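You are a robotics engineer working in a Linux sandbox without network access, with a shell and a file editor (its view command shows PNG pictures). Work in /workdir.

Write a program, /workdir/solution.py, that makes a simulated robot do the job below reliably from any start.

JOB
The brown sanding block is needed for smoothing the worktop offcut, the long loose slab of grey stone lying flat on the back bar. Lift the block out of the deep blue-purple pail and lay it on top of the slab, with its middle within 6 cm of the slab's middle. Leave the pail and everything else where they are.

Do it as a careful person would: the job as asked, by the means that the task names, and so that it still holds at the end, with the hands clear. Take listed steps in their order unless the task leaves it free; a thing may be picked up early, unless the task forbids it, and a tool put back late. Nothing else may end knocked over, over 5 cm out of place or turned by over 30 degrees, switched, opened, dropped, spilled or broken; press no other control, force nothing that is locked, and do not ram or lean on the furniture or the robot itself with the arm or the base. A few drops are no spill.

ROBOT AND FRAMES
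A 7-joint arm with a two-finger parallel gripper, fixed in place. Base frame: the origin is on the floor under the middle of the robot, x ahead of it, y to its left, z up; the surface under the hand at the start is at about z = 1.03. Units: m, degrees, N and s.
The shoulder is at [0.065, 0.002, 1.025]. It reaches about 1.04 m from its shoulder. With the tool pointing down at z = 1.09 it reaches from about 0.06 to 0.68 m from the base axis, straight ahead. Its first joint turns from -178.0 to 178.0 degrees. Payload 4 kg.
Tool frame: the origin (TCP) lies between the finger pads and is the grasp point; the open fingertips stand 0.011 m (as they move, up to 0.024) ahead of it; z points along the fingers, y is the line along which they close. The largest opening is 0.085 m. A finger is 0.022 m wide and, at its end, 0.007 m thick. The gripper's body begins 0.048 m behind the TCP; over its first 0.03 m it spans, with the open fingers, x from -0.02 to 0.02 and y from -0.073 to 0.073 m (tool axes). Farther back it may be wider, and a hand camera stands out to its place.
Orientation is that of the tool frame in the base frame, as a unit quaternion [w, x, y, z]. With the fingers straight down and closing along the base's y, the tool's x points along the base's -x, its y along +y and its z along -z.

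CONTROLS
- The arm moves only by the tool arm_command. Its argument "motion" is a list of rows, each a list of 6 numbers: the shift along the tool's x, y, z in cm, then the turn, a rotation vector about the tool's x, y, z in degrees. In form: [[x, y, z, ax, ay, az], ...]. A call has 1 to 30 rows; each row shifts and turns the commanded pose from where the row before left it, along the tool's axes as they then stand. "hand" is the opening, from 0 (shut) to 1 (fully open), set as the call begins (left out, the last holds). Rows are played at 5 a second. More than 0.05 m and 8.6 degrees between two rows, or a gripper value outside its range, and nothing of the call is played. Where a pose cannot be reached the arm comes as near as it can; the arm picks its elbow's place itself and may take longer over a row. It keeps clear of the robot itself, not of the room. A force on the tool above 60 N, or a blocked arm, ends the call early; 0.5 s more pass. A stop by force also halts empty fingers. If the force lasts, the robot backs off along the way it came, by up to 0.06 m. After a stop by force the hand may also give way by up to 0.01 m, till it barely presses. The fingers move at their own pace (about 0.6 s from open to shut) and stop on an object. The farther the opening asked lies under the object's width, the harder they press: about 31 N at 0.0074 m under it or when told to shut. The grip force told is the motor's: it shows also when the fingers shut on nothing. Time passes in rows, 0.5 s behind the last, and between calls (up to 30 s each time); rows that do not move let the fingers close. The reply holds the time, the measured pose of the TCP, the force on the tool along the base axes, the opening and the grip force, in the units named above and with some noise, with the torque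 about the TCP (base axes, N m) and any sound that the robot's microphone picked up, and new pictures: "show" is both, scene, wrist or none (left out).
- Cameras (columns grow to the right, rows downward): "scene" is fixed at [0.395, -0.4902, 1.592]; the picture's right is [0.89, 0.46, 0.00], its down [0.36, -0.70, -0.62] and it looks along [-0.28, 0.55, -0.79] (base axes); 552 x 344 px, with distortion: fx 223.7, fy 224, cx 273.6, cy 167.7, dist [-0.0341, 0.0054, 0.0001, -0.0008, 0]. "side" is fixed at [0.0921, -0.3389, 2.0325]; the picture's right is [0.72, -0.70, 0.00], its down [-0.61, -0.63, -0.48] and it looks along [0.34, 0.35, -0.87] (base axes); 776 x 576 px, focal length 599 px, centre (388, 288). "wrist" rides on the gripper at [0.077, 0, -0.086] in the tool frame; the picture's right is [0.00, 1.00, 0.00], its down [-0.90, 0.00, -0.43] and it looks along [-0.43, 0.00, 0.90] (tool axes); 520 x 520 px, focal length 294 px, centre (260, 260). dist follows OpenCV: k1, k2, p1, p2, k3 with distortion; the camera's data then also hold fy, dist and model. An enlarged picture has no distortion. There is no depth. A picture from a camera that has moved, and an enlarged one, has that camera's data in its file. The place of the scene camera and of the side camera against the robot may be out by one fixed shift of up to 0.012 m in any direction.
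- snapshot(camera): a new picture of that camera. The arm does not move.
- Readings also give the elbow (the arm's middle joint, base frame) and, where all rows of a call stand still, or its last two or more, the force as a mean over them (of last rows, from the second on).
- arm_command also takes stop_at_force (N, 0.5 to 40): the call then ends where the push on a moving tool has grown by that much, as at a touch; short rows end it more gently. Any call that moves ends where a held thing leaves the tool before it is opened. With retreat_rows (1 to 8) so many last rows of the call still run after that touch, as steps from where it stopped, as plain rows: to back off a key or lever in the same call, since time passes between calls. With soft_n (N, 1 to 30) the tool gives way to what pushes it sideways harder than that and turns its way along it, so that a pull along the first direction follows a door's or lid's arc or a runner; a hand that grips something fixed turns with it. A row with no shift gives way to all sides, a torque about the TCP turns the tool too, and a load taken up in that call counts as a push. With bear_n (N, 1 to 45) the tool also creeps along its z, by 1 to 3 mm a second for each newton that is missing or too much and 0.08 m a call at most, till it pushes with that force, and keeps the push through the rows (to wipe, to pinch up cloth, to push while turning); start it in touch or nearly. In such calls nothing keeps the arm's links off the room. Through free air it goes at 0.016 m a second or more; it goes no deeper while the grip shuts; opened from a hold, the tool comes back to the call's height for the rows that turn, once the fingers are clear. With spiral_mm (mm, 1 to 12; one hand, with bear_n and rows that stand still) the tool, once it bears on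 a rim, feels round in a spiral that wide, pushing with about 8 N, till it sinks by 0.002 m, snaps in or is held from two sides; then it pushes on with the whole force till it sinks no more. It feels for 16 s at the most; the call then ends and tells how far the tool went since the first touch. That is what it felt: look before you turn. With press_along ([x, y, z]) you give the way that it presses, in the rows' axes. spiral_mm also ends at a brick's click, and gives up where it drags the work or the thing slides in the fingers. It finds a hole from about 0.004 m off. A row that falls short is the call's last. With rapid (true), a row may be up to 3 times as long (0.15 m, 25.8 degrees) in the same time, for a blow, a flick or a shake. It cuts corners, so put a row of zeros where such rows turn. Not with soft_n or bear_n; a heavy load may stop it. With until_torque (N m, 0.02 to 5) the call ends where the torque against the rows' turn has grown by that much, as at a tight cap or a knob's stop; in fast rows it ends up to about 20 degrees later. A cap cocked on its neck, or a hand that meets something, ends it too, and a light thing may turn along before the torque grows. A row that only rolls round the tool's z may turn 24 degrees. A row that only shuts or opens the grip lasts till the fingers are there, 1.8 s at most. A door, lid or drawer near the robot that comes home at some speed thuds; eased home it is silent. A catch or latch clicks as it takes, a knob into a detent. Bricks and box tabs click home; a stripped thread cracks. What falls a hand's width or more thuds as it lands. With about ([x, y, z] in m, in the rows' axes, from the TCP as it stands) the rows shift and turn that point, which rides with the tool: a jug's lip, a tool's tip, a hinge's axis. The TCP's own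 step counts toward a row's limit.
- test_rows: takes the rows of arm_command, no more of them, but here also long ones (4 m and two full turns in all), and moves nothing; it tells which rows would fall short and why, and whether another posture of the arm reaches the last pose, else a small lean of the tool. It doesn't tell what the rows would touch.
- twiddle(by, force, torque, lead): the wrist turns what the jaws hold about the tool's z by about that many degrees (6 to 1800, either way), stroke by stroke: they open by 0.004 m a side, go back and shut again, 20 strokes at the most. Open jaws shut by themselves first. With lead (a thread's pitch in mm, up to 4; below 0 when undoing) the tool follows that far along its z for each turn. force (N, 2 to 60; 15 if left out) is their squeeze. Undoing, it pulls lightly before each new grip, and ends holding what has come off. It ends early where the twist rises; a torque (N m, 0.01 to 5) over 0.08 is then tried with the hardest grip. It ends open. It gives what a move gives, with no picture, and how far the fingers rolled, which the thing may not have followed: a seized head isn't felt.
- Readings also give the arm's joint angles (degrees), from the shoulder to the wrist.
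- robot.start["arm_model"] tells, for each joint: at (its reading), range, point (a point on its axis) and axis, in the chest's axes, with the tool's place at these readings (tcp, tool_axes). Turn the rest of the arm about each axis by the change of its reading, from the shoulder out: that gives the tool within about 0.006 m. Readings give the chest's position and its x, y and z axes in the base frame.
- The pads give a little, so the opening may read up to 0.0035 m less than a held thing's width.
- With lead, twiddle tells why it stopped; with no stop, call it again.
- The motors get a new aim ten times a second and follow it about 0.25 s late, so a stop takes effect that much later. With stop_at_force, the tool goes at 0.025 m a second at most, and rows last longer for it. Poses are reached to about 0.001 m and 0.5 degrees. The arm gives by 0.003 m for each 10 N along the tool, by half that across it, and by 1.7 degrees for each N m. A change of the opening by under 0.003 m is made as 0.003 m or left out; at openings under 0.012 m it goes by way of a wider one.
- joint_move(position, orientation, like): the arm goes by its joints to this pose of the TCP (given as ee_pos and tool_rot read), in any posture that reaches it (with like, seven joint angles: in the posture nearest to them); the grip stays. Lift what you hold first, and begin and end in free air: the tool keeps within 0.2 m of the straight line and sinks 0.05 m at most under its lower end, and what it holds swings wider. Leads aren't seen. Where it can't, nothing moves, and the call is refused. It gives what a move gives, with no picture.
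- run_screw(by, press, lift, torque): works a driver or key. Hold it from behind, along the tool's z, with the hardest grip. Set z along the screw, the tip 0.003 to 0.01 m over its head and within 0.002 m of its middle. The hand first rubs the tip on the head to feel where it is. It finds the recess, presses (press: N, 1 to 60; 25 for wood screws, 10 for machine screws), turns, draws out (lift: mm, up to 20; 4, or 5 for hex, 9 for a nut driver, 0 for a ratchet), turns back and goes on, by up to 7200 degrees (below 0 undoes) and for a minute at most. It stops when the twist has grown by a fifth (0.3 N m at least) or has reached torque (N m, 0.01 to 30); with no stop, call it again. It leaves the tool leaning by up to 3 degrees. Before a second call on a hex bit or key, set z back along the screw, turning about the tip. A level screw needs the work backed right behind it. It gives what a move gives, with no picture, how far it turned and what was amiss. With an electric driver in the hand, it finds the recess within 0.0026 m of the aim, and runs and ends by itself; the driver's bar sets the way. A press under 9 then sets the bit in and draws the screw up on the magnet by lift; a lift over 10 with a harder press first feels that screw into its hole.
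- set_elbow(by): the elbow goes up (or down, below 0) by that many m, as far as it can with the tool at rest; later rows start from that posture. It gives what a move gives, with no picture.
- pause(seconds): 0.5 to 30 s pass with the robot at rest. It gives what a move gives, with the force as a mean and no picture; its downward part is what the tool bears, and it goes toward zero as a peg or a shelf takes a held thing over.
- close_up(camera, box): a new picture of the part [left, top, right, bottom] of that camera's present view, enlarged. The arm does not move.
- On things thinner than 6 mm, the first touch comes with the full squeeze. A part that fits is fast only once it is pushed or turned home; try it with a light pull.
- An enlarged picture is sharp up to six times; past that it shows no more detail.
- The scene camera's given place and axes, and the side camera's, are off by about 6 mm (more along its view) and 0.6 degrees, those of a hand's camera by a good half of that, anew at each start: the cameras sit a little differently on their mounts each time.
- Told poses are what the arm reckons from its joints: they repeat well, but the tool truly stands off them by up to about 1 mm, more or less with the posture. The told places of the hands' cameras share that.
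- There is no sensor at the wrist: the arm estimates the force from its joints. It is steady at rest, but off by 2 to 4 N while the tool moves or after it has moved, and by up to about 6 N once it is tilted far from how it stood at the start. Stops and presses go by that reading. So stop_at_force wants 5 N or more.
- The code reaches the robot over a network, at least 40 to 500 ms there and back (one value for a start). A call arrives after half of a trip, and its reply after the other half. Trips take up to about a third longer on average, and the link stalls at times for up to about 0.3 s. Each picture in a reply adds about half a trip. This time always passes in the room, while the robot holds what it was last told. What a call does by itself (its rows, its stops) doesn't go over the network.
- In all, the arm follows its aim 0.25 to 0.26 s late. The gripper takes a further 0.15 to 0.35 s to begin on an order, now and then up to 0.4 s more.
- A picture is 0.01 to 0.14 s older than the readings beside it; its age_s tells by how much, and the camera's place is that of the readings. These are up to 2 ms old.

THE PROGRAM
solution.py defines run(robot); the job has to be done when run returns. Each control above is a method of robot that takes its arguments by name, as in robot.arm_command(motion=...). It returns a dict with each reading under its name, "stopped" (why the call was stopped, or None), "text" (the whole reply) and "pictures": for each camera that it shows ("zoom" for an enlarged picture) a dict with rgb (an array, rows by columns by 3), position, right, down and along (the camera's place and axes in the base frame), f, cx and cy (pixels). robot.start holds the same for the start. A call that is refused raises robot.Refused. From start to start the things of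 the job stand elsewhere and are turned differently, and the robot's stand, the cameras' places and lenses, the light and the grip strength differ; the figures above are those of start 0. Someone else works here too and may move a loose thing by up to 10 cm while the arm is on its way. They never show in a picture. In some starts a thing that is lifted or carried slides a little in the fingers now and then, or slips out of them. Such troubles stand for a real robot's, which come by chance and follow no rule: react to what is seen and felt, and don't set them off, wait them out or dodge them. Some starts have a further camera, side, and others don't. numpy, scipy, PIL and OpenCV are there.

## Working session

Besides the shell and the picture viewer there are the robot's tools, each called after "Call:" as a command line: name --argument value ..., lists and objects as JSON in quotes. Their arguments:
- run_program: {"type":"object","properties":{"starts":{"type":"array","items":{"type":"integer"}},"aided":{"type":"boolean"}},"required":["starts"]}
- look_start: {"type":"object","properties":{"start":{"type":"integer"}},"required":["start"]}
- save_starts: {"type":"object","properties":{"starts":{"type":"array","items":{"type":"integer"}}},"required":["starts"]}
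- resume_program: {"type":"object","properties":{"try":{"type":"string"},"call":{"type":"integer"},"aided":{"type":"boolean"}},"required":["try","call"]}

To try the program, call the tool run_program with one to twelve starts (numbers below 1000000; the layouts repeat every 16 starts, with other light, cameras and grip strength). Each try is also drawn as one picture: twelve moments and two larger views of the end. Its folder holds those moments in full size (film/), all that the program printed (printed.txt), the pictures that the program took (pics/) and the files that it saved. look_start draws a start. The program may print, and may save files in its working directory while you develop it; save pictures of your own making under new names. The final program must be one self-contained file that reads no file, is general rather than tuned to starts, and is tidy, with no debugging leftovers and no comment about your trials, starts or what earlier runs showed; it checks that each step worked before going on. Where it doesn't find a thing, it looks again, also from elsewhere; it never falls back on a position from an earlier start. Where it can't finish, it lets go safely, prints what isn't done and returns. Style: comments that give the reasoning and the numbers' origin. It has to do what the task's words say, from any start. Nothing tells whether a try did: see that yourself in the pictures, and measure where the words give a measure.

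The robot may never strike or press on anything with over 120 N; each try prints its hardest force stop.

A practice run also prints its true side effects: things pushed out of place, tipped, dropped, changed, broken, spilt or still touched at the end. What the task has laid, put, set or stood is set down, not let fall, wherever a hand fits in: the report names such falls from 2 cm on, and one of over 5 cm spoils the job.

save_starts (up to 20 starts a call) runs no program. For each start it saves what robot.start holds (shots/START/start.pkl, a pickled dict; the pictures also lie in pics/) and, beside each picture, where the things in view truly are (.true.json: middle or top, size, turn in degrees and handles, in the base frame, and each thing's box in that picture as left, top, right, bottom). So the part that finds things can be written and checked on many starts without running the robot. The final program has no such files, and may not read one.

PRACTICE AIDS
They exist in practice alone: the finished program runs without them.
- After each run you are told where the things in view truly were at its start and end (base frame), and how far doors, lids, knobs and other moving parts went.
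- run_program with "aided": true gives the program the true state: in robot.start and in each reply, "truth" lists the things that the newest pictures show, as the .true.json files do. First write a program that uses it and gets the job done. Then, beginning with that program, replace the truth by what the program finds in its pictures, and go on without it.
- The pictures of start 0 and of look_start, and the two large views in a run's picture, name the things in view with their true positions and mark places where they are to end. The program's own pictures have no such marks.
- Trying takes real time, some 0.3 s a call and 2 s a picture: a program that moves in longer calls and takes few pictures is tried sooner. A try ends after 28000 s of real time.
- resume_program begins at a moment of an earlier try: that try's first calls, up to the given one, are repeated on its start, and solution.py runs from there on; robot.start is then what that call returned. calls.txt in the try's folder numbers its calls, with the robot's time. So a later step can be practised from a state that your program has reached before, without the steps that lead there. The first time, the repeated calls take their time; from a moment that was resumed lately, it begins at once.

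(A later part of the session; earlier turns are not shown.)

```bash
cd /workdir && cat src/b_block.py src/c_plan.py
```

```text
def brown_patches(view):
    """Middle and yaw of each solid patch of about the block's size that is browner than its surroundings."""
    cell = 0.003
    points = view.level_grid(SLAB_Z + 0.02, cell)
    pixels = view.project(points)
    seen = sample(view.free, pixels) > 0.99
    image = sample(cv2.GaussianBlur(view.log, (0, 0), 1.0), pixels)
    patches = []
    # Red against blue finds it on grey stone; more weight on red finds it in the dark pail.
    # The light decides which contrast cuts it out cleanly, so a range of them is tried.
    for red_weight, contrasts in ((1.0, (0.15, 0.25, 0.4, 0.6, 0.8)), (2.0, (0.4, 0.8, 1.3, 1.8))):
        brown = np.where(seen, red_weight * image[..., 0] - image[..., 2], -9).astype(np.float32)
        raised = cv2.morphologyEx(brown, cv2.MORPH_TOPHAT, disc(16))   # keeps what is under 0.1 wide
        for contrast in contrasts:
            mask = cv2.morphologyEx((raised > contrast).astype(np.uint8), cv2.MORPH_OPEN, disc(2))
            for line in cv2.findContours(mask, cv2.RETR_EXTERNAL, cv2.CHAIN_APPROX_NONE)[0]:
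                (column, row), sides, angle = cv2.minAreaRect(line)
                area = cv2.contourArea(line)
                # From two thirds of the block's smallest face to a little over its largest.
                if area * cell**2 < 0.0012 or not 0.05 < max(sides) * cell < 0.15 or min(sides) * cell > 0.095:
                    continue
                solid = area / (sides[0] * sides[1])
                red, green, blue = np.median(image[filled(seen.shape, line)], axis=0)
                if solid > 0.7 and red > blue and 0.05 < red - green < 0.75:   # brown, not red
                    patches.append((solid, points[round(row), round(column)], 90 * (sides[0] > sides[1]) - angle))
    distinct = []
    for _, centre, yaw in sorted(patches, key=lambda patch: -patch[0]):
        if all(np.linalg.norm(centre - other) > 0.012 for other, _ in distinct):
            distinct.append((centre, yaw))
    return distinct


def top_edges(block):
    """The upper face's outline as 16 pieces of 8 points, and the way outward from each piece."""
    corners = block.apply(np.array([[1, 1, 1], [-1, 1, 1], [-1, -1, 1], [1, -1, 1]]) * block.size / 2)
    along = np.linspace(0.08, 0.92, 32)[:, None]   # the corners are rounded
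    points = np.array([a + along * (b - a) for a, b in zip(corners, np.roll(corners, -1, 0))])
    outward = block.turn.apply([[0, 1, 0], [-1, 0, 0], [0, -1, 0], [1, 0, 0]])
    return points.reshape(16, 8, 3), np.repeat(outward, 4, axis=0)


def edge_marks(view, block, search):
    """For each piece of the outline: the pixel where it shows, if it is in view, if an edge is there."""
    points, outward = top_edges(block)
    shifts = np.linspace(-search, search, 41)
    sight = view.origin - points.mean(1)
    pixel = np.linalg.norm(sight[0]) / view.focal
    gap = max(1.5 * pixel, search / 6, 0.0012)

    def profile(image, extra):
        moved = points[:, :, None] + outward[:, None, None] * (shifts + extra)[:, None]
        return sample(image, view.project(moved.reshape(128, 41, 3))).reshape(16, 8, 41, -1).mean(1)

    # Beyond the edge lies the block's own side, which is darker, or the ground, which is less red.
    side_shows = (sight * outward).sum(1) / (sight @ block.turn.apply(UP)) * block.size[2] > 2.5 * pixel
    weights = np.where(side_shows[:, None], [1.0, 0.0, -0.2], [1.3, 0.0, -1.0])
    inner = profile(view.rgb, -gap)
    drop = ((inner - profile(view.rgb, gap)) * weights[:, None]).sum(-1)
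    best = np.arange(16), np.argmax(drop * (1 - 0.3 * (shifts / search)**2), axis=1)
    seen = profile(view.free, 0.0)[best][:, 0] > 0.99
    marks = view.project(points.mean(1) + outward * shifts[best[1], None])
    return marks, seen, seen & (drop[best] > 0.1 * inner[best][:, 0] + 3)


# A fit's unknowns are shift and turn in the block's axes, and the pixels by which blur swells
# the outline. Each is pulled toward the guess, in pixels per unit; a hard pull holds it.
ANYHOW = np.array([1, 1, 30, 2, 2, 0.1, 1.5])
SLIDING = np.array([1, 1, 1e4, 1e3, 1e3, 0.1, 1])
BETWEEN_PADS = np.array([30, 300, 30, 1e3, 2, 100, 1.5])
SURE = 0.75   # the quality that other brown things, having at most three of the sides, cannot reach


def fit_block(views, guess, pull):
    """Move the guess till its outline lies on the edges in the pictures.

    Gives the block, and for each of its four sides the share that lies on an edge.
    """
    def posed(change):
        moved = guess * Pose(change[:3], Rotation.from_rotvec(change[3:6]))
        return Block(moved.position, moved.turn, guess.size)

    def misses(change):
        points, _ = top_edges(posed(change))
        result = []
        for view, (marks, _, found) in zip(views, sightings):
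            start, end = view.project(points[:, 0]), view.project(points[:, -1])
            normal = (end - start)[:, ::-1] * [1, -1] / np.linalg.norm(end - start, axis=1, keepdims=True)
            result.append((((marks - start) * normal).sum(1) - change[6]) * found)
        return np.concatenate(result)

    change = np.zeros(7)
    for search in (0.018, 0.012, 0.006, 0.004):
        sightings = [edge_marks(view, posed(change), search) for view in views]
        change = least_squares(lambda c: np.r_[misses(c), pull * c], change, loss="soft_l1",
                               x_scale=[0.01] * 3 + [0.2] * 3 + [5]).x
    block = posed(change)
    seen, found = (np.concatenate([sighting[i] for sighting in sightings]) for i in (1, 2))
    pixel = np.repeat([np.linalg.norm(block.position - view.origin) / view.focal for view in views], 16)
    agree = found & (np.abs(misses(change)) < np.maximum(1.3, 0.0015 / pixel))
    return block, agree.reshape(-1, 4, 4).sum((0, 2)) / np.maximum(seen.reshape(-1, 4, 4).sum((0, 2)), 2)


def find_block(views):
    """The best fit, with its quality, to any brown patch of the last view, with any face up."""
    best = None, 0.0
    for (centre, yaw), order in product(brown_patches(views[-1]), ([0, 1, 2], [0, 2, 1], [1, 2, 0])):
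        size = BLOCK_SIZE[order]
        top = views[-1].on_level(views[-1].project(centre), (BAR_Z + SLAB_Z) / 2 + size[2])
        block, sides = fit_block(views, Block(top - size[2] / 2 * UP, about("z", yaw), size), ANYHOW)
        quality = (sides.mean() + sides.min()) / 2
        # It has to rest on the bar or the slab; a single view misjudges heights by up to 0.02.
        if quality > best[1] and BAR_Z - 0.025 < block.underside < SLAB_Z + 0.025:
            best = block, quality
    return best


def settled(block, views, pail, slab):
    """The block put level on what bears it, unless it truly leans.

    Two views give the slant to about 4 degrees, but to only 15 for the narrow top of a block on edge.
    One that seems to lie on the bar and yet reaches over the slab leans on the slab's edge.
    """
    ground = ground_under(block, pail, slab)
    if block.slant > (20 if block.on_edge else 7) or (ground == BAR_Z and slab.margin(block.points).max() > 0.015):
        return block
    return fit_block(views, block.level_on(ground), SLIDING)[0]


def follow_block(view, guesses, pull):
    """The block near the first of the guesses that fits, or None. The hand may hide or shade one side."""
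    for guess in guesses:
        block, sides = fit_block([view], guess, pull)
        if np.sort(sides)[1:].mean() >= SURE:
            return block
    return None


def find_load(view, tool, load):
    """The held block in the tool's frame, or None. It may have swung or slid between the pads."""
    guesses = (tool * Pose(slide * UP, about("y", swing)) * load
               for swing, slide in product((0, 15, -15, 30, -30), (0.0, 0.012)))
    block = follow_block(view, guesses, BETWEEN_PADS)
    return block and tool.inverse() * block


# ---------------------------------------------------------------- planning

MARGIN = 0.03    # room kept from the pail on free ways: its place is good to 0.01, and rows cut corners
HOVER = 0.04     # the carried block over the slab: room for a slide of 0.02 and a swing of 20 degrees
HIGH_Z = 1.30    # a joint move may sink by 0.05; from here the fingertips still clear the rim


def posture(pose):
    """The wrist's distance from the shoulder, and about the joint angles of the elbow-up posture."""
    fingers, across = pose.turn.apply([[0.0, 0.0, 1.0], [0.0, 1.0, 0.0]])
    wrist = pose.position - WRIST_TO_TCP * fingers - SHOULDER
    span = np.linalg.norm(wrist)
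    swing = bearing(wrist + SHOULDER)
    elbow = np.arccos(np.clip((span**2 - UPPER_ARM**2 - FOREARM**2) / (2 * UPPER_ARM * FOREARM), -1, 1))
    upper = np.arccos(wrist[2] / span) - np.arctan2(FOREARM * np.sin(elbow), UPPER_ARM + FOREARM * np.cos(elbow))
    forearm = np.sin(upper + elbow) * direction(swing) + np.cos(upper + elbow) * UP
    bend = np.degrees(np.arccos(np.clip(forearm @ fingers, -1, 1)))
    roll = wrap(np.degrees(np.arctan2(across[0], -across[1])) - swing)
    return span, np.array([swing, np.degrees(upper), 0.0, np.degrees(elbow), 0.0, bend, roll])


def in_reach(pose):
    span, joints = posture(pose)
    return span <= REACH and joints[5] <= WRIST_BEND


def leaned(pose, degrees):
    """The pose with the fingers pointing further outward, which brings the wrist nearer and lower."""
    lean = Rotation.from_rotvec(np.radians(degrees) * direction(bearing(pose.position) - 90))
    return Pose(pose.position, lean * pose.turn)


def within_reach(pose):
    return next((p for p in (leaned(pose, degrees) for degrees in range(45)) if in_reach(p)), pose)


def eye_pose(place):
    """A high pose that has the place a little above the picture's middle, clear of the fingers."""
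    for tilt in range(25, 61, 5):
        # At a tilt of 25 the camera looks straight down, from 0.03 ahead of the TCP and 0.36 over the bar.
        back = 0.03 + 0.36 * np.tan(np.radians(tilt - 20))
        pose = Pose(np.r_[place[:2], HIGH_Z] - back * direction(bearing(place)), tool_turn(bearing(place), tilt))
        if in_reach(pose):
            break
    return pose


def pail_room(points, pail, inside):
    """The least distance of points from the pail, for points that belong inside or outside it."""
    radial = np.linalg.norm(points[..., :2] - pail, axis=-1)
    wall = np.interp(points[..., 2], (BAR_Z, RIM_Z), PAIL_RADII)
    gap = wall - PAIL_WALL - radial if inside else radial - wall
    over = np.maximum(points[..., 2] - RIM_Z, 0.0)
    return np.where(gap > 0, np.hypot(gap, over), np.where(over > 0, over, gap)).min(-1)


SIDESTEPS = np.array([[x, y, 0.0] for x, y in product(np.linspace(-0.012, 0.012, 7), repeat=2)])


def way_up(start, shape, pail, rise=0.0):
    """Poses that raise a shape (tool frame) into free air, by rise at least, edging away from the pail's wall."""
    inside = in_pail(start.position, pail)
    across = start.turn.apply([0.0, 1.0, 0.0])
    # Till the pads are past the block they move in their own plane only.
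    way = [start, within_reach(start.shifted(0.035 * (UP - across[2] * across)))]
    while way[-1].position[2] < start.position[2] + rise or pail_room(way[-1].apply(shape), pail, False) < MARGIN:
        pose = within_reach(way[-1].shifted(0.02 * UP))
        room = pail_room(pose.apply(shape) + SIDESTEPS[:, None], pail, inside)
        best = np.argmax(np.minimum(room, MARGIN + 0.005) - 0.2 * np.linalg.norm(SIDESTEPS, axis=1))
        way.append(within_reach(pose.shifted(SIDESTEPS[best])))
    return way


def way_over(start, end, shape, pail, low=False):
    """Poses on the straight line between two in free air, raised where the pail is in the way.

    With low, it comes down as soon as there is room, so that a load is not high for long.
    """
    # Turns are blended as seen from the shoulder, which keeps the last joint off its stops.
    first, last = (about("z", -bearing(pose.position)) * pose.turn for pose in (start, end))
    shift, spin = end.position - start.position, (first.inv() * last).as_rotvec()
    count = 1 + int(max(np.linalg.norm(shift) / 0.025, np.linalg.norm(spin) / np.radians(5)))
    way = []
    for share in np.linspace(0, 1, count + 1):
        position = start.position + share * shift
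        way.append(Pose(position, about("z", bearing(position)) * first * Rotation.from_rotvec(share * spin)))

    def at(pose, z):
        return within_reach(Pose(np.r_[pose.position[:2], z], pose.turn))

    heights = np.array([end.position[2] if low else pose.position[2] for pose in way])
    for index, pose in enumerate(way):
        while pail_room(at(pose, heights[index]).apply(shape), pail, False) < MARGIN - 0.005:
            heights[index] += 0.01
    if low:
        # A height is kept for one pose more on either side, and given up on a steep slope.
        apart = np.abs(np.subtract.outer(range(count + 1), range(count + 1)))
        heights = np.max(heights - 0.05 * np.maximum(apart - 1, 0), axis=1)
    return [at(pose, z) for pose, z in zip(way[1:], heights[1:])] + [end]


def rest_pose(load, spot):
    """The tool's pose with its load on the slab at this spot, lengthwise from the shoulder.

    A block that stood on an edge is set down at 40 degrees: it tips over from 26 on.
    """
    block = Block(np.r_[spot, SLAB_Z], about("z", bearing(spot)) * about("x", 40 * load.on_edge), load.size)
    depth = np.abs(block.turn.as_matrix()[2]) @ load.size / 2
    return block.shifted(depth * UP) * load.inverse()


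def reaches(load, spot, lean=0.0):
    return in_reach(leaned(rest_pose(load, spot).shifted(0.01 * UP), lean))


def plan_spot(load, slab):
    """The slab's middle, or, if this grip doesn't reach so far, a spot toward it and well off the edges."""
    spots = [slab.centre + x * direction(slab.yaw)[:2] + y * direction(slab.yaw + 90)[:2]
             for x, y in product(np.linspace(-0.08, 0.08, 9), np.linspace(-0.32, 0.32, 33))]
    spots.sort(key=lambda spot: np.linalg.norm(spot - slab.centre) - slab.margin(spot))
    nearest = min(spots, key=lambda spot: np.linalg.norm(spot - SHOULDER[:2]))
    # A block that comes down 5 degrees out of level turns flat in the jaws as it meets the slab.
    return next((spot for spot in spots if reaches(load, spot, lean=5)), nearest)


def workable(pose):
    """In reach with the last joint off its stops; a slant over 30 degrees only away from the shoulder."""
    fingers = pose.turn.apply(UP)
    outward = fingers @ direction(bearing(pose.position)) > 0.7 * np.linalg.norm(fingers[:2])
    return (in_reach(pose.shifted(0.02 * UP)) and abs(posture(pose)[1][6]) < 160
            and (outward or fingers[2] < -0.86))


def way_in_room(pose, hand, pail):
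    """The least room that the hand has on its way to this pose."""
    inside = in_pail(pose.position, pail)
    return min(pail_room(stage.apply(hand), pail, inside) for stage in way_up(pose, hand, pail))


@dataclass
class Grasp:
    pose: Pose      # of the tool
    gap: float      # between the jaws, on the way in
    load: Block     # the block in the tool's frame
    merit: float    # in m of room
    sound: bool     # clear of the pail by more than its place is in doubt, and with half of the pads on the block


def try_grasp(block, pail, slab, half_turn, tilt, gap):
    """The grasp across the block with the hand set this way, as deep as the ground allows, or None.

    It is always at the block's middle: held off it, a block that slides swings right down.
    """
    block = block * Block(np.zeros(3), about("z", half_turn), block.size)
    width, height = block.size[1:]
    # The pads bear about 0.006 ahead of the TCP.
    pose = block * Pose((height / 2 - 0.02) * UP, tool_turn(0, tilt)) * Pose(-0.006 * UP, Rotation.identity())
    hand = np.vstack([HANDS[gap], HANDS[width]])
    points = pose.apply(hand)
    inside = in_pail(block.position, pail)
    # The slab's edge is known to 0.015. Beside it, the pads take only what stands higher than it.
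    ground = np.where(slab.margin(points) > -0.015, SLAB_Z + 0.002, PAIL_FLOOR_Z + 0.003 * inside)
    pose = pose.shifted(max(0.0, np.max(ground - points[:, 2])) * block.turn.apply(UP))
    bite = height / 2 - (block.inverse() * pose).apply(tip_length(width) * UP)[2]
    load = pose.inverse() * block
    palm_room = 0.048 + load.points[:, 2].min()
    if bite < 0.004 or palm_room < 0.008 or not workable(pose):
        return None
    room = way_in_room(pose, hand, pail)
    if room < 0:
        return None
    # Room and a deep bite count most. Next comes reaching the goal in one go, if possible with
    # some to spare for a slide in the jaws. The rest prefers wide open jaws and an easy wrist.
    beyond = slab.centre + 0.04 * direction(bearing(slab.centre))[:2]
    merit = min(room, 0.025) + 0.5 * min(bite, 0.02)
    if not block.on_edge:
        merit += 0.005 * reaches(load, slab.centre) + 0.002 * reaches(load, beyond)
    merit -= 0.003 * (gap < FULL_GAP) + 2e-5 * abs(tilt - 15) + 1e-4 * max(abs(posture(pose)[1][6]) - 70, 0)
    return Grasp(pose, gap, load, merit, room > 0.008 and bite > 0.012)


def plan_grasp(block, pail, slab, failed):
    """The best grasp, or None. One like a failed one counts for less."""
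    grasps = []
    for setting in product((0, 180), (0, 5, 9, 12, 15, 18, 22, 27, 33, 40, 48, 55),
                           (FULL_GAP, NARROW_GAPS[block.size[1]])):
        grasp = try_grasp(block, pail, slab, *setting)
        if grasp:
            failures = sum(grasp.pose.near(pose, 0.015, 12) for pose in failed)
            grasps.append(replace(grasp, merit=grasp.merit - 0.004 * failures, sound=grasp.sound and failures < 2))
    return max(grasps, key=lambda grasp: (grasp.sound, grasp.merit), default=None)


def plan_press(block, pail):
    """The tool's pose with its shut fingertips on the block's top, leaning away from the pail's wall, or None."""
    inside = in_pail(block.position, pail)
    presses = []
    for heading, tilt, roll, (along, across) in product(
            range(-120, 121, 30), (0, 12, 25, 40, 55), (0, -10, 10, -20, 20),
            ((0, 0), (-0.25, 0), (0.25, 0), (0, -0.2), (0, 0.2))):
        turn = about("z", bearing(block.position) + heading) * about("x", roll) * tool_turn(0, tilt)
        pose = Pose(block.apply(block.size * [along, across, 0.5]), turn) * Pose(-tip_length(0) * UP, Rotation.identity())
        if workable(pose):
            # With room enough, an upright hand on the block's middle is best.
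            room = pail_room(pose.apply(HANDS[0]), pail, inside)
            effort = 1e-4 * (abs(tilt - 12) + abs(roll)) + 2e-5 * abs(heading) + 0.01 * abs(along + across)
            presses.append((min(room, 0.02) - effort, pose))
    presses.sort(key=lambda press: -press[0])
    return next((pose for _, pose in presses[:8] if way_in_room(pose, HANDS[0], pail) > 0.003), None)


def plan_slide(block, press, pail, slab, to_beat):
    """The shift that draws the pressed block to the best grasp, or None if that has no more merit than to_beat."""
    inside, ground = in_pail(block.position, pail), ground_under(block, pail, slab)
    points, hand = block.points, press.apply(HANDS[0])
    along = (slab.centre - pail) / np.linalg.norm(slab.centre - pail)

    def rooms(shift):
        """How far block and hand keep off the pail, and the block off the slab's edge and the bar's."""
        margins = slab.margin(points + shift)
        # Pail and slab stand on the bar, 0.11 and 0.17 to either side of the line between them.
        aside = abs(((block.position + shift)[:2] - pail) @ [along[1], -along[0]])
        return np.array([pail_room(points + shift, pail, inside), pail_room(hand + shift, pail, inside),
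                         margins.min() if ground == SLAB_Z else -margins.max(), 0.14 - aside])

    least = np.minimum(rooms(np.zeros(3)) - 0.002, 0.008)
    best = None
    for length, heading in product((0.02, 0.035, 0.05, 0.07, 0.1, 0.14), range(0, 360, 15)):
        shift = length * direction(heading)
        if workable(press.shifted(shift)) and all((rooms(share * shift) >= least).all() for share in (0.3, 0.6, 1)):
            there = block.level_on(ground).shifted(shift)
            grasps = filter(None, (try_grasp(there, pail, slab, half_turn, tilt, FULL_GAP)
                                   for half_turn, tilt in product((0, 180), (0, 12, 22, 40))))
            # Where no grasp is to be had yet, it helps to get nearer the shoulder, or the pail's middle.
            far = np.linalg.norm(there.position[:2] - (pail if inside else SHOULDER[:2]))
            merit = max((grasp.merit for grasp in grasps), default=-far) - 0.1 * length
            if merit > to_beat:
                best, to_beat = shift, merit
    return best
```

```bash
cd /workdir && cat src/d_job.py src/spy.py src/dev_drop.py; cat lg.sh
```

```text
# ---------------------------------------------------------------- acting

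class Arm:
    """Moves the tool along poses of the base frame, and keeps the newest readings."""

    def __init__(self, robot):
        self.robot = robot
        self.reply = robot.start

    @property
    def pose(self):
        w, x, y, z = self.reply["tool_rot"]
        return Pose(np.array(self.reply["ee_pos"]), Rotation.from_quat([x, y, z, w]))

    @property
    def gap(self):
        return self.reply["finger_gap"]

    def follow(self, way, step=0.03, **options):
        """Go through the poses in rows of at most step and 6 degrees. True if it got to the last one."""
        rows = []
        for start, end in zip([self.pose] + way, way):
            shift, spin = end.position - start.position, (start.turn.inv() * end.turn).as_rotvec()
            count = 1 + int(max(np.linalg.norm(shift) / step, np.linalg.norm(spin) / np.radians(6.1)))
            for index in range(count):
                axes = start.turn * Rotation.from_rotvec(spin * index / count)
                rows.append((np.r_[100 * axes.inv().apply(shift), np.degrees(spin)] / count).tolist())
        for first in range(0, len(rows), 30):
            try:
                self.reply = self.robot.arm_command(motion=rows[first:first + 30], **options)
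            except self.robot.Refused:
                return False
            if self.reply["stopped"]:
                return False
        return self.pose.near(way[-1], 0.012, 4)

    def touch(self, way):
        """Go through the poses at 0.015 a second. True if something was met on the way."""
        self.follow(way, step=0.003, stop_at_force=6)
        return bool(self.reply["stopped"])

    def swing(self, pose):
        """Go between two high poses: by the joints, which also sets the elbow right, or else straight."""
        x, y, z, w = pose.turn.as_quat().tolist()
        try:
            self.reply = self.robot.joint_move(position=pose.position.tolist(), orientation=[w, x, y, z],
                                               like=posture(pose)[1].tolist())
        except self.robot.Refused:
            self.follow([pose])

    def set_gap(self, gap):
        self.reply = self.robot.arm_command(motion=[[0.0] * 6], hand=float(min(gap / FULL_GAP, 1.0)))

    def holds(self, load):
        """The pads give by 0.0035 at most, and empty jaws shut on through."""
        return abs(self.gap - load.size[1]) < 0.006 and self.reply["gripper_force"] > 5

    def look(self):
        fingers = [self.pose.apply(part) for part in finger_parts(self.gap)]
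        return View(self.robot.snapshot(camera="wrist")["pictures"]["wrist"], fingers)

    def see_load(self, guess):
        """The held block in the tool's frame, or None. Its edges run right up to the fingers, so none is masked."""
        return find_load(View(self.robot.snapshot(camera="wrist")["pictures"]["wrist"], []), self.pose, guess)


# Where the survey looks from: bearing, distance from the shoulder's axis, height and tilt.
# The first four cover the bar as far as the arm reaches; the others are for looking again.
STANDS = [Pose(np.r_[SHOULDER[:2], z] + distance * direction(heading), tool_turn(heading, tilt))
          for heading, distance, z, tilt in (
              (15, 0.30, 1.43, 35), (55, 0.50, 1.38, 35), (60, 0.62, 1.38, 52), (-25, 0.30, 1.43, 35),
              (-30, 0.50, 1.36, 25), (5, 0.55, 1.36, 30), (35, 0.58, 1.36, 40), (70, 0.50, 1.38, 45))]
PAIL_SEEN = 0.35    # a rim in view scores about 0.5 or more, anything else under 0.25
CLOSE_ENOUGH = 0.025   # the job's 0.06, less 0.02 for the error in the slab's place and 0.015 for the block's
ROUNDS = 25            # every slip costs one


class Job:
    def __init__(self, robot):
        self.arm = Arm(robot)
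        self.pail = self.slab = None
        self.failed = []   # tool poses that were tried without getting the block away

    def do(self):
        """Work in rounds till the block is seen in its place. Gives what is left undone, or None."""
        start = self.arm.pose
        # The wrist can't bend enough to rise with the fingers straight down.
        self.arm.follow([leaned(Pose(np.r_[start.position[:2], HIGH_Z + 0.03], start.turn), 25)], hand=1.0)
        laid, blind_rounds = False, 0
        for _ in range(ROUNDS):
            views = self.survey()
            block = views and self.search(views)
            blind_rounds = 0 if block else blind_rounds + 1
            if blind_rounds == 3:
                return "the block was not found" if views else "the pail and the slab were not both found"
            if not block:
                continue
            off = np.linalg.norm(block.position[:2] - self.slab.centre)
            if laid and off < CLOSE_ENOUGH and block.slant < 1 and not block.on_edge:
                print(f"Done: the block lies on the slab, {100 * off:.1f} cm from its middle.")
                return None
            laid = False
            grasp = plan_grasp(block, self.pail, self.slab, self.failed)
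            slid = not (grasp and grasp.sound) and self.slide(block, grasp.merit if grasp else -np.inf)
            if grasp and not slid:
                laid = self.pick(block, grasp) and self.lay(grasp)
            self.withdraw()
        return "the block was not seen to lie at the slab's middle"

    def survey(self):
        """Find pail and slab. Gives the pictures, or None if no number of them would do."""
        views, sightings = [], []
        for stand in STANDS:
            self.arm.swing(stand)
            views.append(self.arm.look())
            sightings.append(find_pail(views[-1]))
            pail, score = max(sightings, key=lambda sighting: sighting[1])
            slab = len(views) >= 4 and score > PAIL_SEEN and find_slab(views, pail)
            if slab:
                self.pail, self.slab = pail, slab
                return views
        return None

    def search(self, views):
        """Find the block: where the survey showed something like it, or else in and round the pail and along the slab."""
        likely = sorted((find_block([view]) for view in views), key=lambda fit: -fit[1])
        places = [block.position[:2] for block, quality in likely if quality > 0.5]
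        places += [self.pail] + [self.pail + 0.17 * direction(a)[:2] for a in (90, 180, 0, -90)]
        places += [self.slab.centre + y * direction(self.slab.yaw + 90)[:2] for y in (-0.3, 0.0, 0.3)]
        return next(filter(None, map(self.locate, places)), None)

    def locate(self, place):
        """The block near this place, from two close views that are 0.08 or so apart, or None."""
        views = []
        for side, back in ((0.05, 0.0), (-0.03, 0.0), (0.0, 0.08), (0.0, -0.06)):
            # Beside the pail, the views are taken from further out, to see under its flaring wall.
            away = place - self.pail
            outward = 0.0 if in_pail(place, self.pail) else np.interp(np.linalg.norm(away), (0.16, 0.24), (0.35, 0.0))
            offset = side * direction(bearing(place) + 90) - back * direction(bearing(place))
            eye = eye_pose(place + outward * away + offset[:2])
            if views:
                self.arm.follow([eye])
            else:
                self.arm.swing(eye)
            views.append(self.arm.look())
            pail, score = find_pail(views[-1])
            if score > PAIL_SEEN:
                self.pail = pail
            block, quality = find_block(views[-2:])
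            if len(views) > 1 and quality >= SURE:
                return settled(block, views[-2:], self.pail, self.slab)
            if quality > 0.5:
                place = block.position[:2]
            elif len(views) > 1 and quality < 0.25:
                break
        return None

    def approach(self, block, pose, gap):
        """Bring the hand to just over a pose at the block.

        Gives that pose as a close look corrects it, or None if the block has been moved or something is in the way.
        """
        way = way_up(pose, HANDS[gap], self.pail, rise=0.09)[::-1]
        if not self.arm.follow(way_over(self.arm.pose, way[0], HANDS[gap], self.pail), hand=float(gap / FULL_GAP)):
            return None
        for leg in (way[:1], way[1:-2]):
            seen = self.arm.follow(leg, stop_at_force=8) and follow_block(self.arm.look(), [block], SLIDING)
            if not seen or not seen.near(block, 0.012, 8):
                return None
        correction = seen * block.inverse()
        return correction * pose if self.arm.follow([correction * way[-2]], stop_at_force=8) else None

    def slide(self, block, to_beat):
        """With the fingertips on its top, draw the block to a grasp of more merit. False if there is no way to."""
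        press = plan_press(block, self.pail)
        shift = press and plan_slide(block, press, self.pail, self.slab, to_beat)
        if shift is None or sum(press.near(pose, 0.015, 12) for pose in self.failed) >= 2:
            return False
        self.failed.append(press)
        press = self.approach(block, press, 0.0)
        # The top's height is known to 0.015; a touch further off is a touch on something else.
        if press and self.arm.touch([press.shifted(-0.015 * UP)]) and self.arm.pose.near(press, 0.02, 6):
            # The pads grip the block better than the block grips the ground, so 6 N will do.
            self.arm.follow([self.arm.pose.shifted(shift)], step=0.003, bear_n=6,
                            press_along=press.turn.inv().apply(-UP).tolist())
        return True

    def pick(self, block, grasp):
        """Close the jaws on the block. True if they hold it; else they are left open."""
        pose = self.approach(block, grasp.pose, grasp.gap)
        if pose:
            self.arm.follow([pose], step=0.004, stop_at_force=7)
            if self.arm.pose.near(pose, 0.004, 4):
                self.arm.set_gap(0.0)
                if self.arm.holds(grasp.load):
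                    return True
                self.arm.set_gap(grasp.gap)
        self.failed.append(grasp.pose)
        return False

    def lay(self, grasp):
        """Carry the held block to the slab and let go of it there. True if it was set down flat."""
        at_first = self.arm.see_load(grasp.load) or grasp.load

        def check():
            """The block in the jaws, or None. Going by the change since the first look cancels the camera's error."""
            if not self.arm.holds(grasp.load):
                return None
            return (self.arm.see_load(at_first) or at_first) * at_first.inverse() * grasp.load

        shape = np.vstack([HANDS[grasp.load.size[1]], swing_points(grasp.load)])
        lift = way_up(self.arm.pose, shape, self.pail, rise=SLAB_Z + HOVER - (self.arm.pose * grasp.load).underside)
        lifted = self.arm.follow(lift[1:], step=0.021)
        load = check()
        if not load:
            return False
        spot = plan_spot(load, self.slab)
        over = within_reach(rest_pose(load, spot).shifted(HOVER * UP))
        arrived = lifted and self.arm.follow(way_over(self.arm.pose, over, shape, self.pail, low=True))
        load = check()
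        if not load:
            return False
        if not arrived:
            # The arm doesn't get there with this grip, so the block goes back to where it was taken.
            self.failed.append(grasp.pose)
            if lifted:
                self.arm.follow(way_over(self.arm.pose, lift[-1], shape, self.pail), stop_at_force=8)
            self.lower(load, lift)
            self.arm.set_gap(grasp.gap)
            return False
        borne = self.lower(load, [within_reach(rest_pose(load, spot).shifted(height * UP)) for height in (0.0, 0.02)])
        block = self.arm.pose * load
        self.arm.set_gap(FULL_GAP)
        return borne and block.slant < 10 and not block.on_edge and abs(block.underside - SLAB_Z) < 0.015

    def lower(self, load, way):
        """Go down a way that is given from its foot up, till the held block bears on something. True if it does."""
        foot, last = way[0].position[2], np.inf
        way = way[::-1] + [way[0].shifted(-0.035 * UP)]   # as far as the bar, should the slab be gone
        # The force reading wanders by up to 4 N, so an early stop counts only if it comes twice.
        for _ in range(5):
            below = [pose for pose in way if pose.position[2] < self.arm.pose.position[2] - 0.002]
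            if not (below and self.arm.touch(below) and self.arm.holds(load)):
                break
            height = self.arm.pose.position[2]
            if height < foot + 0.004 or last - height < 0.002:
                return True
            last = height
        return False

    def withdraw(self):
        """Take the empty hand up and out to a high pose, and open it."""
        start, hand = self.arm.pose, hand_points(self.arm.gap)
        way = way_up(start, hand, self.pail, rise=0.09) if start.position[2] < RIM_Z + 0.04 else [start]
        self.arm.follow(way + way_over(way[-1], eye_pose(start.position), hand, self.pail))
        self.arm.set_gap(FULL_GAP)


def run(robot):
    undone = Job(robot).do()
    if undone:
        print(f"Not done: {undone}.")


# ---- development only
import time as _time, json as _json, builtins as _b
def print(*a):
    with open('spy.txt','a') as f: _b.print(*a,file=f)
    if str(a[0]).startswith(('Done','Not done','#')): _b.print(*a)
np.set_printoptions(precision=3, suppress=True, linewidth=200)
def _fmt(x):
    if isinstance(x, Block): 
        a=x.turn.apply([1,0,0]); return f"Block({x.position} yaw {np.degrees(np.arctan2(a[1],a[0])):.0f} slant {x.slant:.1f} h {x.size[2]})"
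    if isinstance(x, Pose): return f"Pose({x.position} z {x.turn.apply(UP)} x {x.turn.apply([1,0,0])})"
    if isinstance(x, Grasp): return f"Grasp({_fmt(x.pose)} gap {x.gap} merit {x.merit:.4f} sound {x.sound} load {_fmt(x.load)})"
    if isinstance(x, (tuple, list)): return "["+", ".join(_fmt(y) for y in x)+"]"
    if isinstance(x, float): return f"{x:.3f}"
    if isinstance(x, View): return "view"
    return str(x)
def _spy(owner, name):
    f = owner[name] if isinstance(owner, dict) else getattr(owner, name)
    def g(*a, **k):
        t=_time.process_time(); r = f(*a, **k); print(f"   {name} -> {_fmt(r)} ({_time.process_time()-t:.1f}s)"); return r
    if isinstance(owner, dict): owner[name]=g
    else: setattr(owner, name, g)
for _n in ("find_pail","find_slab","find_block","settled","follow_block","plan_grasp","plan_spot","find_load","plan_press","plan_slide"): _spy(globals(), _n)
for _n in ("pick","lower","lay","slide","approach"): _spy(Job, _n)
class _Robot:
    def __init__(s, r): s.r=r; s.start=r.start; s.Refused=r.Refused; s.n=0; s.T={t['name']:t for t in r.start.get('truth',[])}; s.log={}
    def __getattr__(s, name):
        def call(**k):
            try: r=getattr(s.r,name)(**k)
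            except s.Refused as e:
                print("REFUSED", name, e, k.get('position'), k.get('like')); raise
            s.n+=1
            if 'ee_pos' in r:
                print(s.n, name, len(k.get('motion',[])), {a:b for a,b in k.items() if a in ('hand','stop_at_force')}, 't',r['time'], r['ee_pos'], np.round(r['joint angles']).astype(int), 'F',r['contact_force'], 'gap',r['finger_gap'], r['gripper_force'], ('STOP '+r['stopped'][:75]) if r['stopped'] else '')
            else:
                new={t['name']:t for t in r.get('truth',[])}; s.T.update(new); s.log[s.n]=dict(s.T)
                if new: _json.dump(s.log,open('log.json','w'))
                print(s.n, name, ' '.join(f"{n.split()[-1]} {t['centre']} {t['yaw']} {t['tilt']}" for n,t in new.items() if 'tape' not in n))
            return r
        return call
_run = run
def run(robot): _run(_Robot(robot))

_lay=Job.lay; _first=[True]
def _drop(self, grasp):
    if not _first[0]: return _lay(self, grasp)
    _first[0]=False
    arm=self.arm; load=grasp.load
    rng=np.random.default_rng(int(arm.robot.start['pictures']['wrist']['rgb'].sum()))
    shape=np.vstack([HANDS[load.size[1]], swing_points(load)])
    mode=rng.choice(MODES); a=np.r_[self.slab.centre-self.pail,0]; far=np.linalg.norm(a); a/=far; b=np.cross(UP,a)
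    arm.follow(way_up(arm.pose,shape,self.pail)[1:],step=0.021)
    p=arm.pose; c=(p*load).position; off=np.r_[self.pail-c[:2],0]
    yaw=rng.uniform(-60,60); roll=0; dz=0
    if mode=='in': d=direction(rng.uniform(0,360))*rng.uniform(0.04,0.075)
    if mode=='rim': d=a*rng.uniform(0.1,0.16)+b*rng.normal(0,0.02)
    if mode=='gap': d=a*rng.uniform(0.16,0.22)+b*rng.normal(0,0.03)
    if mode=='edge': d=a*rng.uniform(0.18,0.35)+b*rng.normal(0,0.03); roll=rng.choice([-1,1])*rng.uniform(55,80); yaw=rng.uniform(-20,20); dz=0.06
    if mode=='far': d=a*far*rng.uniform(0.85,1.0)+0.08*b; yaw=rng.uniform(-70,-20); dz=-0.1
    if mode=='inedge': d=direction(rng.uniform(0,360))*rng.uniform(0.0,0.04); roll=rng.choice([-1,1])*rng.uniform(45,70); yaw=rng.uniform(-20,20); dz=0.05
    if arm.holds(load):
        q=Pose(p.position+off+d+(0.01+dz)*UP, about('z',yaw)*about('x',roll)*p.turn)
        if dz>0: arm.follow([within_reach(p.shifted(dz*UP))])
        arm.follow(way_over(arm.pose,within_reach(q),shape,self.pail))
    print('# drop',mode,d,round(yaw),round(roll),arm.pose.position,arm.holds(load))
    arm.set_gap(FULL_GAP); arm.robot.pause(seconds=1)
    return False
Job.lay=_drop
_search=Job.search
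def _s(self,views):
    b=_search(self,views); t=self.arm.robot.T.get('sanding block')
    print('# found',b and _fmt(b),'true',t and (t['centre'],t['yaw'],t['tilt'])); return b
Job.search=_s
_sl=Job.slide
def _s2(self,b,m):
    r=_sl(self,b,m); print('# slide',r); return r
Job.slide=_s2
MODES=['in','in','rim','rim','gap','edge','far','inedge']
#!/bin/bash
# compact log: only the carry parts
grep -v -E "find_pail|find_block|find_slab|joint_move|settled|REFUSED" runs/$1/spy.txt | sed -E 's/ offcut \[[^]]*\] [-0-9.]+ [0-9]+//; s/ pail \[[^]]*\] [-0-9.]+ [0-9]+//; s/\[ *-?[0-9]+( +-?[0-9]+){6}\]//; s/\([0-9.]+s\)//; s/arm_command/ac/; s/stop_at_force/saf/' | awk '/plan_grasp|# /{print; next} /pick ->/{p=1} p{print} /lay ->|pick -> False/{p=0}' | cut -c1-${2:-200}
```

```bash
cd /workdir && for d in runs/011_*; do echo "== $d"; grep -E "pick ->|lay ->|slide ->|lower ->|Done|Not done" $d/spy.txt | sed -E 's/\([0-9.]+s\)//' | tr -s ' \n' ' '; echo; tail -1 $d/calls.txt | cut -c1-120; done
```

```text
== runs/011_start44
 pick -> False plan_slide -> [-0.009 0.034 0. ] slide -> True pick -> True lower -> True lay -> True pick -> True lower -> True lay -> True Done: the block lies on the slab, 0.5 cm from its middle. 
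112 229.1 s snapshot
== runs/011_start53
 pick -> False plan_slide -> [-0.01 0.017 0. ] slide -> True pick -> True lay -> False pick -> True lower -> True lay -> True Done: the block lies on the slab, 0.5 cm from its middle. 
110 220.6 s snapshot
== runs/011_start54
 pick -> False plan_slide -> [ 0.018 -0.03 0. ] slide -> True pick -> True lower -> True lay -> True pick -> True lower -> True lay -> True Done: the block lies on the slab, 0.7 cm from its middle. 
112 228.0 s snapshot
== runs/011_start55
 pick -> True lay -> False pick -> True lay -> False pick -> True lower -> True lay -> True Done: the block lies on the slab, 0.4 cm from its middle. 
94 181.1 s snapshot
== runs/011_start56
 pick -> True lower -> True lay -> True pick -> True lower -> True lay -> True Done: the block lies on the slab, 0.6 cm from its middle. 
72 146.1 s snapshot
== runs/011_start57
 pick -> False pick -> True lower -> True lay -> True Done: the block lies on the slab, 0.9 cm from its middle. 
61 136.0 s snapshot
== runs/011_start58
 pick -> True lay -> False pick -> False pick -> True lay -> False pick -> True lay -> False pick -> True lower -> True lay -> True Done: the block lies on the slab, 0.6 cm from its middle. 
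137 283.5 s snapshot
== runs/011_start59
 pick -> True lower -> True lay -> True Done: the block lies on the slab, 0.8 cm from its middle. 
43 102.4 s snapshot
== runs/011_start60
 pick -> False plan_slide -> [-0. -0.05 0. ] slide -> True pick -> True lay -> False pick -> True lower -> True lay -> True Done: the block lies on the slab, 0.6 cm from its middle. 
110 218.9 s snapshot
== runs/011_start61
 pick -> True lower -> True lay -> False pick -> True lower -> True lay -> True Done: the block lies on the slab, 0.3 cm from its middle. 
73 150.4 s snapshot
== runs/011_start62
 pick -> False pick -> True lower -> True lay -> True Done: the block lies on the slab, 0.6 cm from its middle. 
62 124.9 s snapshot
== runs/011_start63
 pick -> False plan_slide -> [ 0.009 -0.034 0. ] slide -> True pick -> True lay -> False pick -> True lower -> True lay -> True Done: the block lies on the slab, 0.3 cm from its middle. 
109 255.1 s snapshot
```

```bash
cd /workdir && grep -v -E "find_pail|find_block|find_slab|joint_move|REFUSED" runs/011_start44/spy.txt | sed -E 's/\[ *-?[0-9]+( +-?[0-9]+){6}\]//; s/\([0-9.]+s\)//; s/arm_command/ac/; s/stop_at_force/saf/' | cut -c1-230 | head -70
```

```text
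1 ac 5 {'hand': 1.0} t 1.6 [0.3194, 0.331, 1.3302]  F [-1.6, 0.2, -1.8] gap 0.0852 0.1 
3 snapshot block [0.59, -0.072, 1.049] 0.0 0 offcut [0.682, 0.508, 1.04] 1.0 0 pail [0.59, -0.072, 1.12] 0.0 0
5 snapshot block [0.59, -0.072, 1.049] 0.0 0 offcut [0.682, 0.508, 1.04] 1.0 0
7 snapshot block [0.59, -0.072, 1.049] 0.0 0 offcut [0.682, 0.508, 1.04] 1.0 0
8 ac 23 {} t 20.1 [0.3288, -0.1276, 1.4263]  F [0.3, 0.7, -1.4] gap 0.0852 0.0 
9 snapshot block [0.59, -0.072, 1.049] 0.0 0 offcut [0.682, 0.508, 1.04] 1.0 0 pail [0.59, -0.072, 1.12] 0.0 0
11 snapshot block [0.59, -0.072, 1.049] 0.0 0 offcut [0.682, 0.508, 1.04] 1.0 0 pail [0.59, -0.072, 1.12] 0.0 0
12 ac 3 {} t 30.5 [0.5253, -0.0853, 1.3009]  F [-0.7, 1.0, -1.1] gap 0.0852 0.0 
13 snapshot block [0.59, -0.072, 1.049] 0.0 0 offcut [0.682, 0.508, 1.04] 1.0 0 pail [0.59, -0.072, 1.12] 0.0 0
   settled -> Block([ 0.59  -0.066  1.049] yaw -1 slant 0.0 h 0.03) 
   plan_grasp -> Grasp(Pose([ 0.589 -0.066  1.057] z [ 0.208 -0.003 -0.978] x [ 0.978 -0.014  0.208]) gap 0.085 merit 0.0349 sound True load Block([-0.001  0.     0.008] yaw 0 slant 168.0 h 0.03)) 
14 ac 4 {'hand': 1.0} t 33.0 [0.5897, -0.0655, 1.2722]  F [-0.3, 1.0, -2.6] gap 0.0852 0.0 
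15 ac 1 {'saf': 8} t 33.9 [0.5889, -0.0669, 1.2726]  F [-0.3, 1.1, -1.9] gap 0.0852 0.0 
16 snapshot block [0.59, -0.072, 1.049] 0.0 0 offcut [0.682, 0.508, 1.04] 1.0 0 pail [0.59, -0.072, 1.12] 0.0 0
   follow_block -> Block([ 0.591 -0.066  1.049] yaw -1 slant 0.0 h 0.03) 
17 ac 8 {'saf': 8} t 41.1 [0.5877, -0.0655, 1.1123]  F [0.7, 1.8, -1.2] gap 0.0852 0.1 
18 snapshot block [0.603, -0.108, 1.049] 2.0 0 offcut [0.682, 0.508, 1.04] 1.0 0 pail [0.59, -0.072, 1.12] 0.0 0
   follow_block -> None 
   approach -> None 
   pick -> False 
19 ac 13 {} t 44.7 [0.5262, -0.0587, 1.2997]  F [0.8, 0.0, -2.7] gap 0.0852 0.0 
20 ac 1 {'hand': 1.0} t 45.5 [0.5266, -0.0587, 1.2995]  F [1.0, 0.4, -2.9] gap 0.0852 0.1 
22 snapshot block [0.603, -0.108, 1.049] 2.0 0 offcut [0.682, 0.508, 1.04] 1.0 0 pail [0.59, -0.072, 1.12] 0.0 0
24 snapshot block [0.603, -0.108, 1.049] 2.0 0 offcut [0.682, 0.508, 1.04] 1.0 0
26 snapshot block [0.603, -0.108, 1.049] 2.0 0 offcut [0.682, 0.508, 1.04] 1.0 0
27 ac 23 {} t 58.8 [0.332, -0.1277, 1.43]  F [0.2, 1.4, -2.6] gap 0.0852 0.1 
28 snapshot block [0.603, -0.108, 1.049] 2.0 0 offcut [0.682, 0.508, 1.04] 1.0 0 pail [0.59, -0.072, 1.12] 0.0 0
30 snapshot block [0.603, -0.108, 1.049] 2.0 0 offcut [0.682, 0.508, 1.04] 1.0 0 pail [0.59, -0.072, 1.12] 0.0 0
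31 ac 3 {} t 69.6 [0.5369, -0.1164, 1.2998]  F [-1.4, 0.6, -1.5] gap 0.0852 0.0 
32 snapshot block [0.603, -0.108, 1.049] 2.0 0 offcut [0.682, 0.508, 1.04] 1.0 0 pail [0.59, -0.072, 1.12] 0.0 0
   settled -> Block([ 0.604 -0.102  1.049] yaw 1 slant 0.0 h 0.03) 
   plan_grasp -> Grasp(Pose([ 0.602 -0.102  1.057] z [ 0.208  0.003 -0.978] x [0.978 0.014 0.208]) gap 0.074 merit 0.0093 sound False load Block([-0.001  0.     0.008] yaw -0 slant 168.0 h 0.03)) 
   plan_press -> Pose([ 0.598 -0.099  1.087] z [ 0.253 -0.091 -0.963] x [0.911 0.359 0.205]) 
   plan_slide -> [-0.009  0.034  0.   ] 
33 ac 8 {'hand': 0.0} t 74.0 [0.5995, -0.0895, 1.2802]  F [-1.1, -0.1, -2.7] gap 0.0 24.1 
34 ac 1 {'saf': 8} t 74.9 [0.5997, -0.0904, 1.2816]  F [0.1, 0.3, -2.3] gap 0.0 22.9 
35 snapshot block [0.603, -0.108, 1.049] 2.0 0 offcut [0.682, 0.508, 1.04] 1.0 0 pail [0.59, -0.072, 1.12] 0.0 0
   follow_block -> Block([ 0.602 -0.101  1.049] yaw 1 slant 0.0 h 0.03) 
36 ac 7 {'saf': 8} t 81.4 [0.6, -0.0895, 1.1404]  F [-0.1, 1.7, -0.7] gap 0.0 22.7 
37 snapshot block [0.603, -0.108, 1.049] 2.0 0 offcut [0.682, 0.508, 1.04] 1.0 0 pail [0.59, -0.072, 1.12] 0.0 0
   follow_block -> Block([ 0.601 -0.101  1.049] yaw 2 slant 0.0 h 0.03) 
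38 ac 1 {'saf': 8} t 83.1 [0.5924, -0.0928, 1.1214]  F [0.3, -0.8, -1.9] gap 0.0 23.9 
   approach -> Pose([ 0.595 -0.099  1.087] z [ 0.254 -0.088 -0.963] x [0.906 0.37  0.205]) 
39 ac 17 {'saf': 6} t 86.6 [0.5945, -0.0973, 1.0894]  F [0.2, 0.2, -0.9] gap 0.0 23.3 STOP stopped in row 14: the force on the tool changed by as much as was asked; t
40 ac 12 {} t 89.6 [0.5865, -0.063, 1.0893]  F [0.6, -0.1, 4.5] gap 0.0 23.7 
   slide -> True 
41 ac 19 {} t 94.1 [0.5263, -0.0557, 1.2943]  F [0.7, -1.0, -2.1] gap 0.0 23.1 
42 ac 1 {'hand': 1.0} t 95.8 [0.5261, -0.0559, 1.2944]  F [0.9, -0.8, -2.2] gap 0.0852 0.1 
44 snapshot block [0.595, -0.073, 1.049] 2.0 0 offcut [0.682, 0.508, 1.04] 1.0 0 pail [0.59, -0.072, 1.12] 0.0 0
46 snapshot block [0.595, -0.073, 1.049] 2.0 0 offcut [0.682, 0.508, 1.04] 1.0 0
48 snapshot block [0.595, -0.073, 1.049] 2.0 0 offcut [0.682, 0.508, 1.04] 1.0 0
49 ac 23 {} t 108.4 [0.333, -0.1279, 1.4272]  F [-0.1, 1.8, -4.1] gap 0.0852 0.1 
50 snapshot block [0.595, -0.073, 1.049] 2.0 0 offcut [0.682, 0.508, 1.04] 1.0 0 pail [0.59, -0.072, 1.12] 0.0 0
52 snapshot block [0.595, -0.073, 1.049] 2.0 0 offcut [0.682, 0.508, 1.04] 1.0 0 pail [0.59, -0.072, 1.12] 0.0 0
53 ac 3 {} t 118.9 [0.5293, -0.0855, 1.2996]  F [1.3, 2.7, -4.1] gap 0.0852 0.1 
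54 snapshot block [0.595, -0.073, 1.049] 2.0 0 offcut [0.682, 0.508, 1.04] 1.0 0 pail [0.59, -0.072, 1.12] 0.0 0
   settled -> Block([ 0.595 -0.067  1.049] yaw 1 slant 0.0 h 0.03) 
   plan_grasp -> Grasp(Pose([ 0.593 -0.067  1.057] z [ 0.208  0.005 -0.978] x [0.978 0.024 0.208]) gap 0.085 merit 0.0309 sound True load Block([-0.001  0.     0.008] yaw -0 slant 168.0 h 0.03)) 
55 ac 4 {'hand': 1.0} t 121.5 [0.5935, -0.0676, 1.2718]  F [-0.9, 0.7, -2.9] gap 0.0852 0.0 
56 ac 1 {'saf': 8} t 122.3 [0.5936, -0.0674, 1.2733]  F [-1.1, -0.6, -3.0] gap 0.0852 0.1 
57 snapshot block [0.595, -0.073, 1.049] 2.0 0 offcut [0.682, 0.508, 1.04] 1.0 0 pail [0.59, -0.072, 1.12] 0.0 0
   follow_block -> Block([ 0.595 -0.067  1.049] yaw 1 slant 0.0 h 0.03) 
58 ac 8 {'saf': 8} t 129.7 [0.5932, -0.0673, 1.1119]  F [0.8, 0.2, 0.7] gap 0.0852 0.1 
59 snapshot block [0.595, -0.073, 1.049] 2.0 0 offcut [0.682, 0.508, 1.04] 1.0 0 pail [0.59, -0.072, 1.12] 0.0 0
   follow_block -> Block([ 0.595 -0.068  1.049] yaw 2 slant 0.0 h 0.03) 
60 ac 1 {'saf': 8} t 131.3 [0.5934, -0.0672, 1.0919]  F [-0.9, 0.7, -1.1] gap 0.0852 0.0 
   approach -> Pose([ 0.594 -0.068  1.057] z [ 0.208  0.006 -0.978] x [0.978 0.028 0.208]) 
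61 ac 9 {'saf': 7} t 133.8 [0.5937, -0.0671, 1.0573]  F [-0.5, -0.6, -1.4] gap 0.0852 0.0 
62 ac 1 {'hand': 0.0} t 135.7 [0.5937, -0.067, 1.0575]  F [-0.1, -0.2, -1.8] gap 0.062 28.8 
   pick -> True 
```

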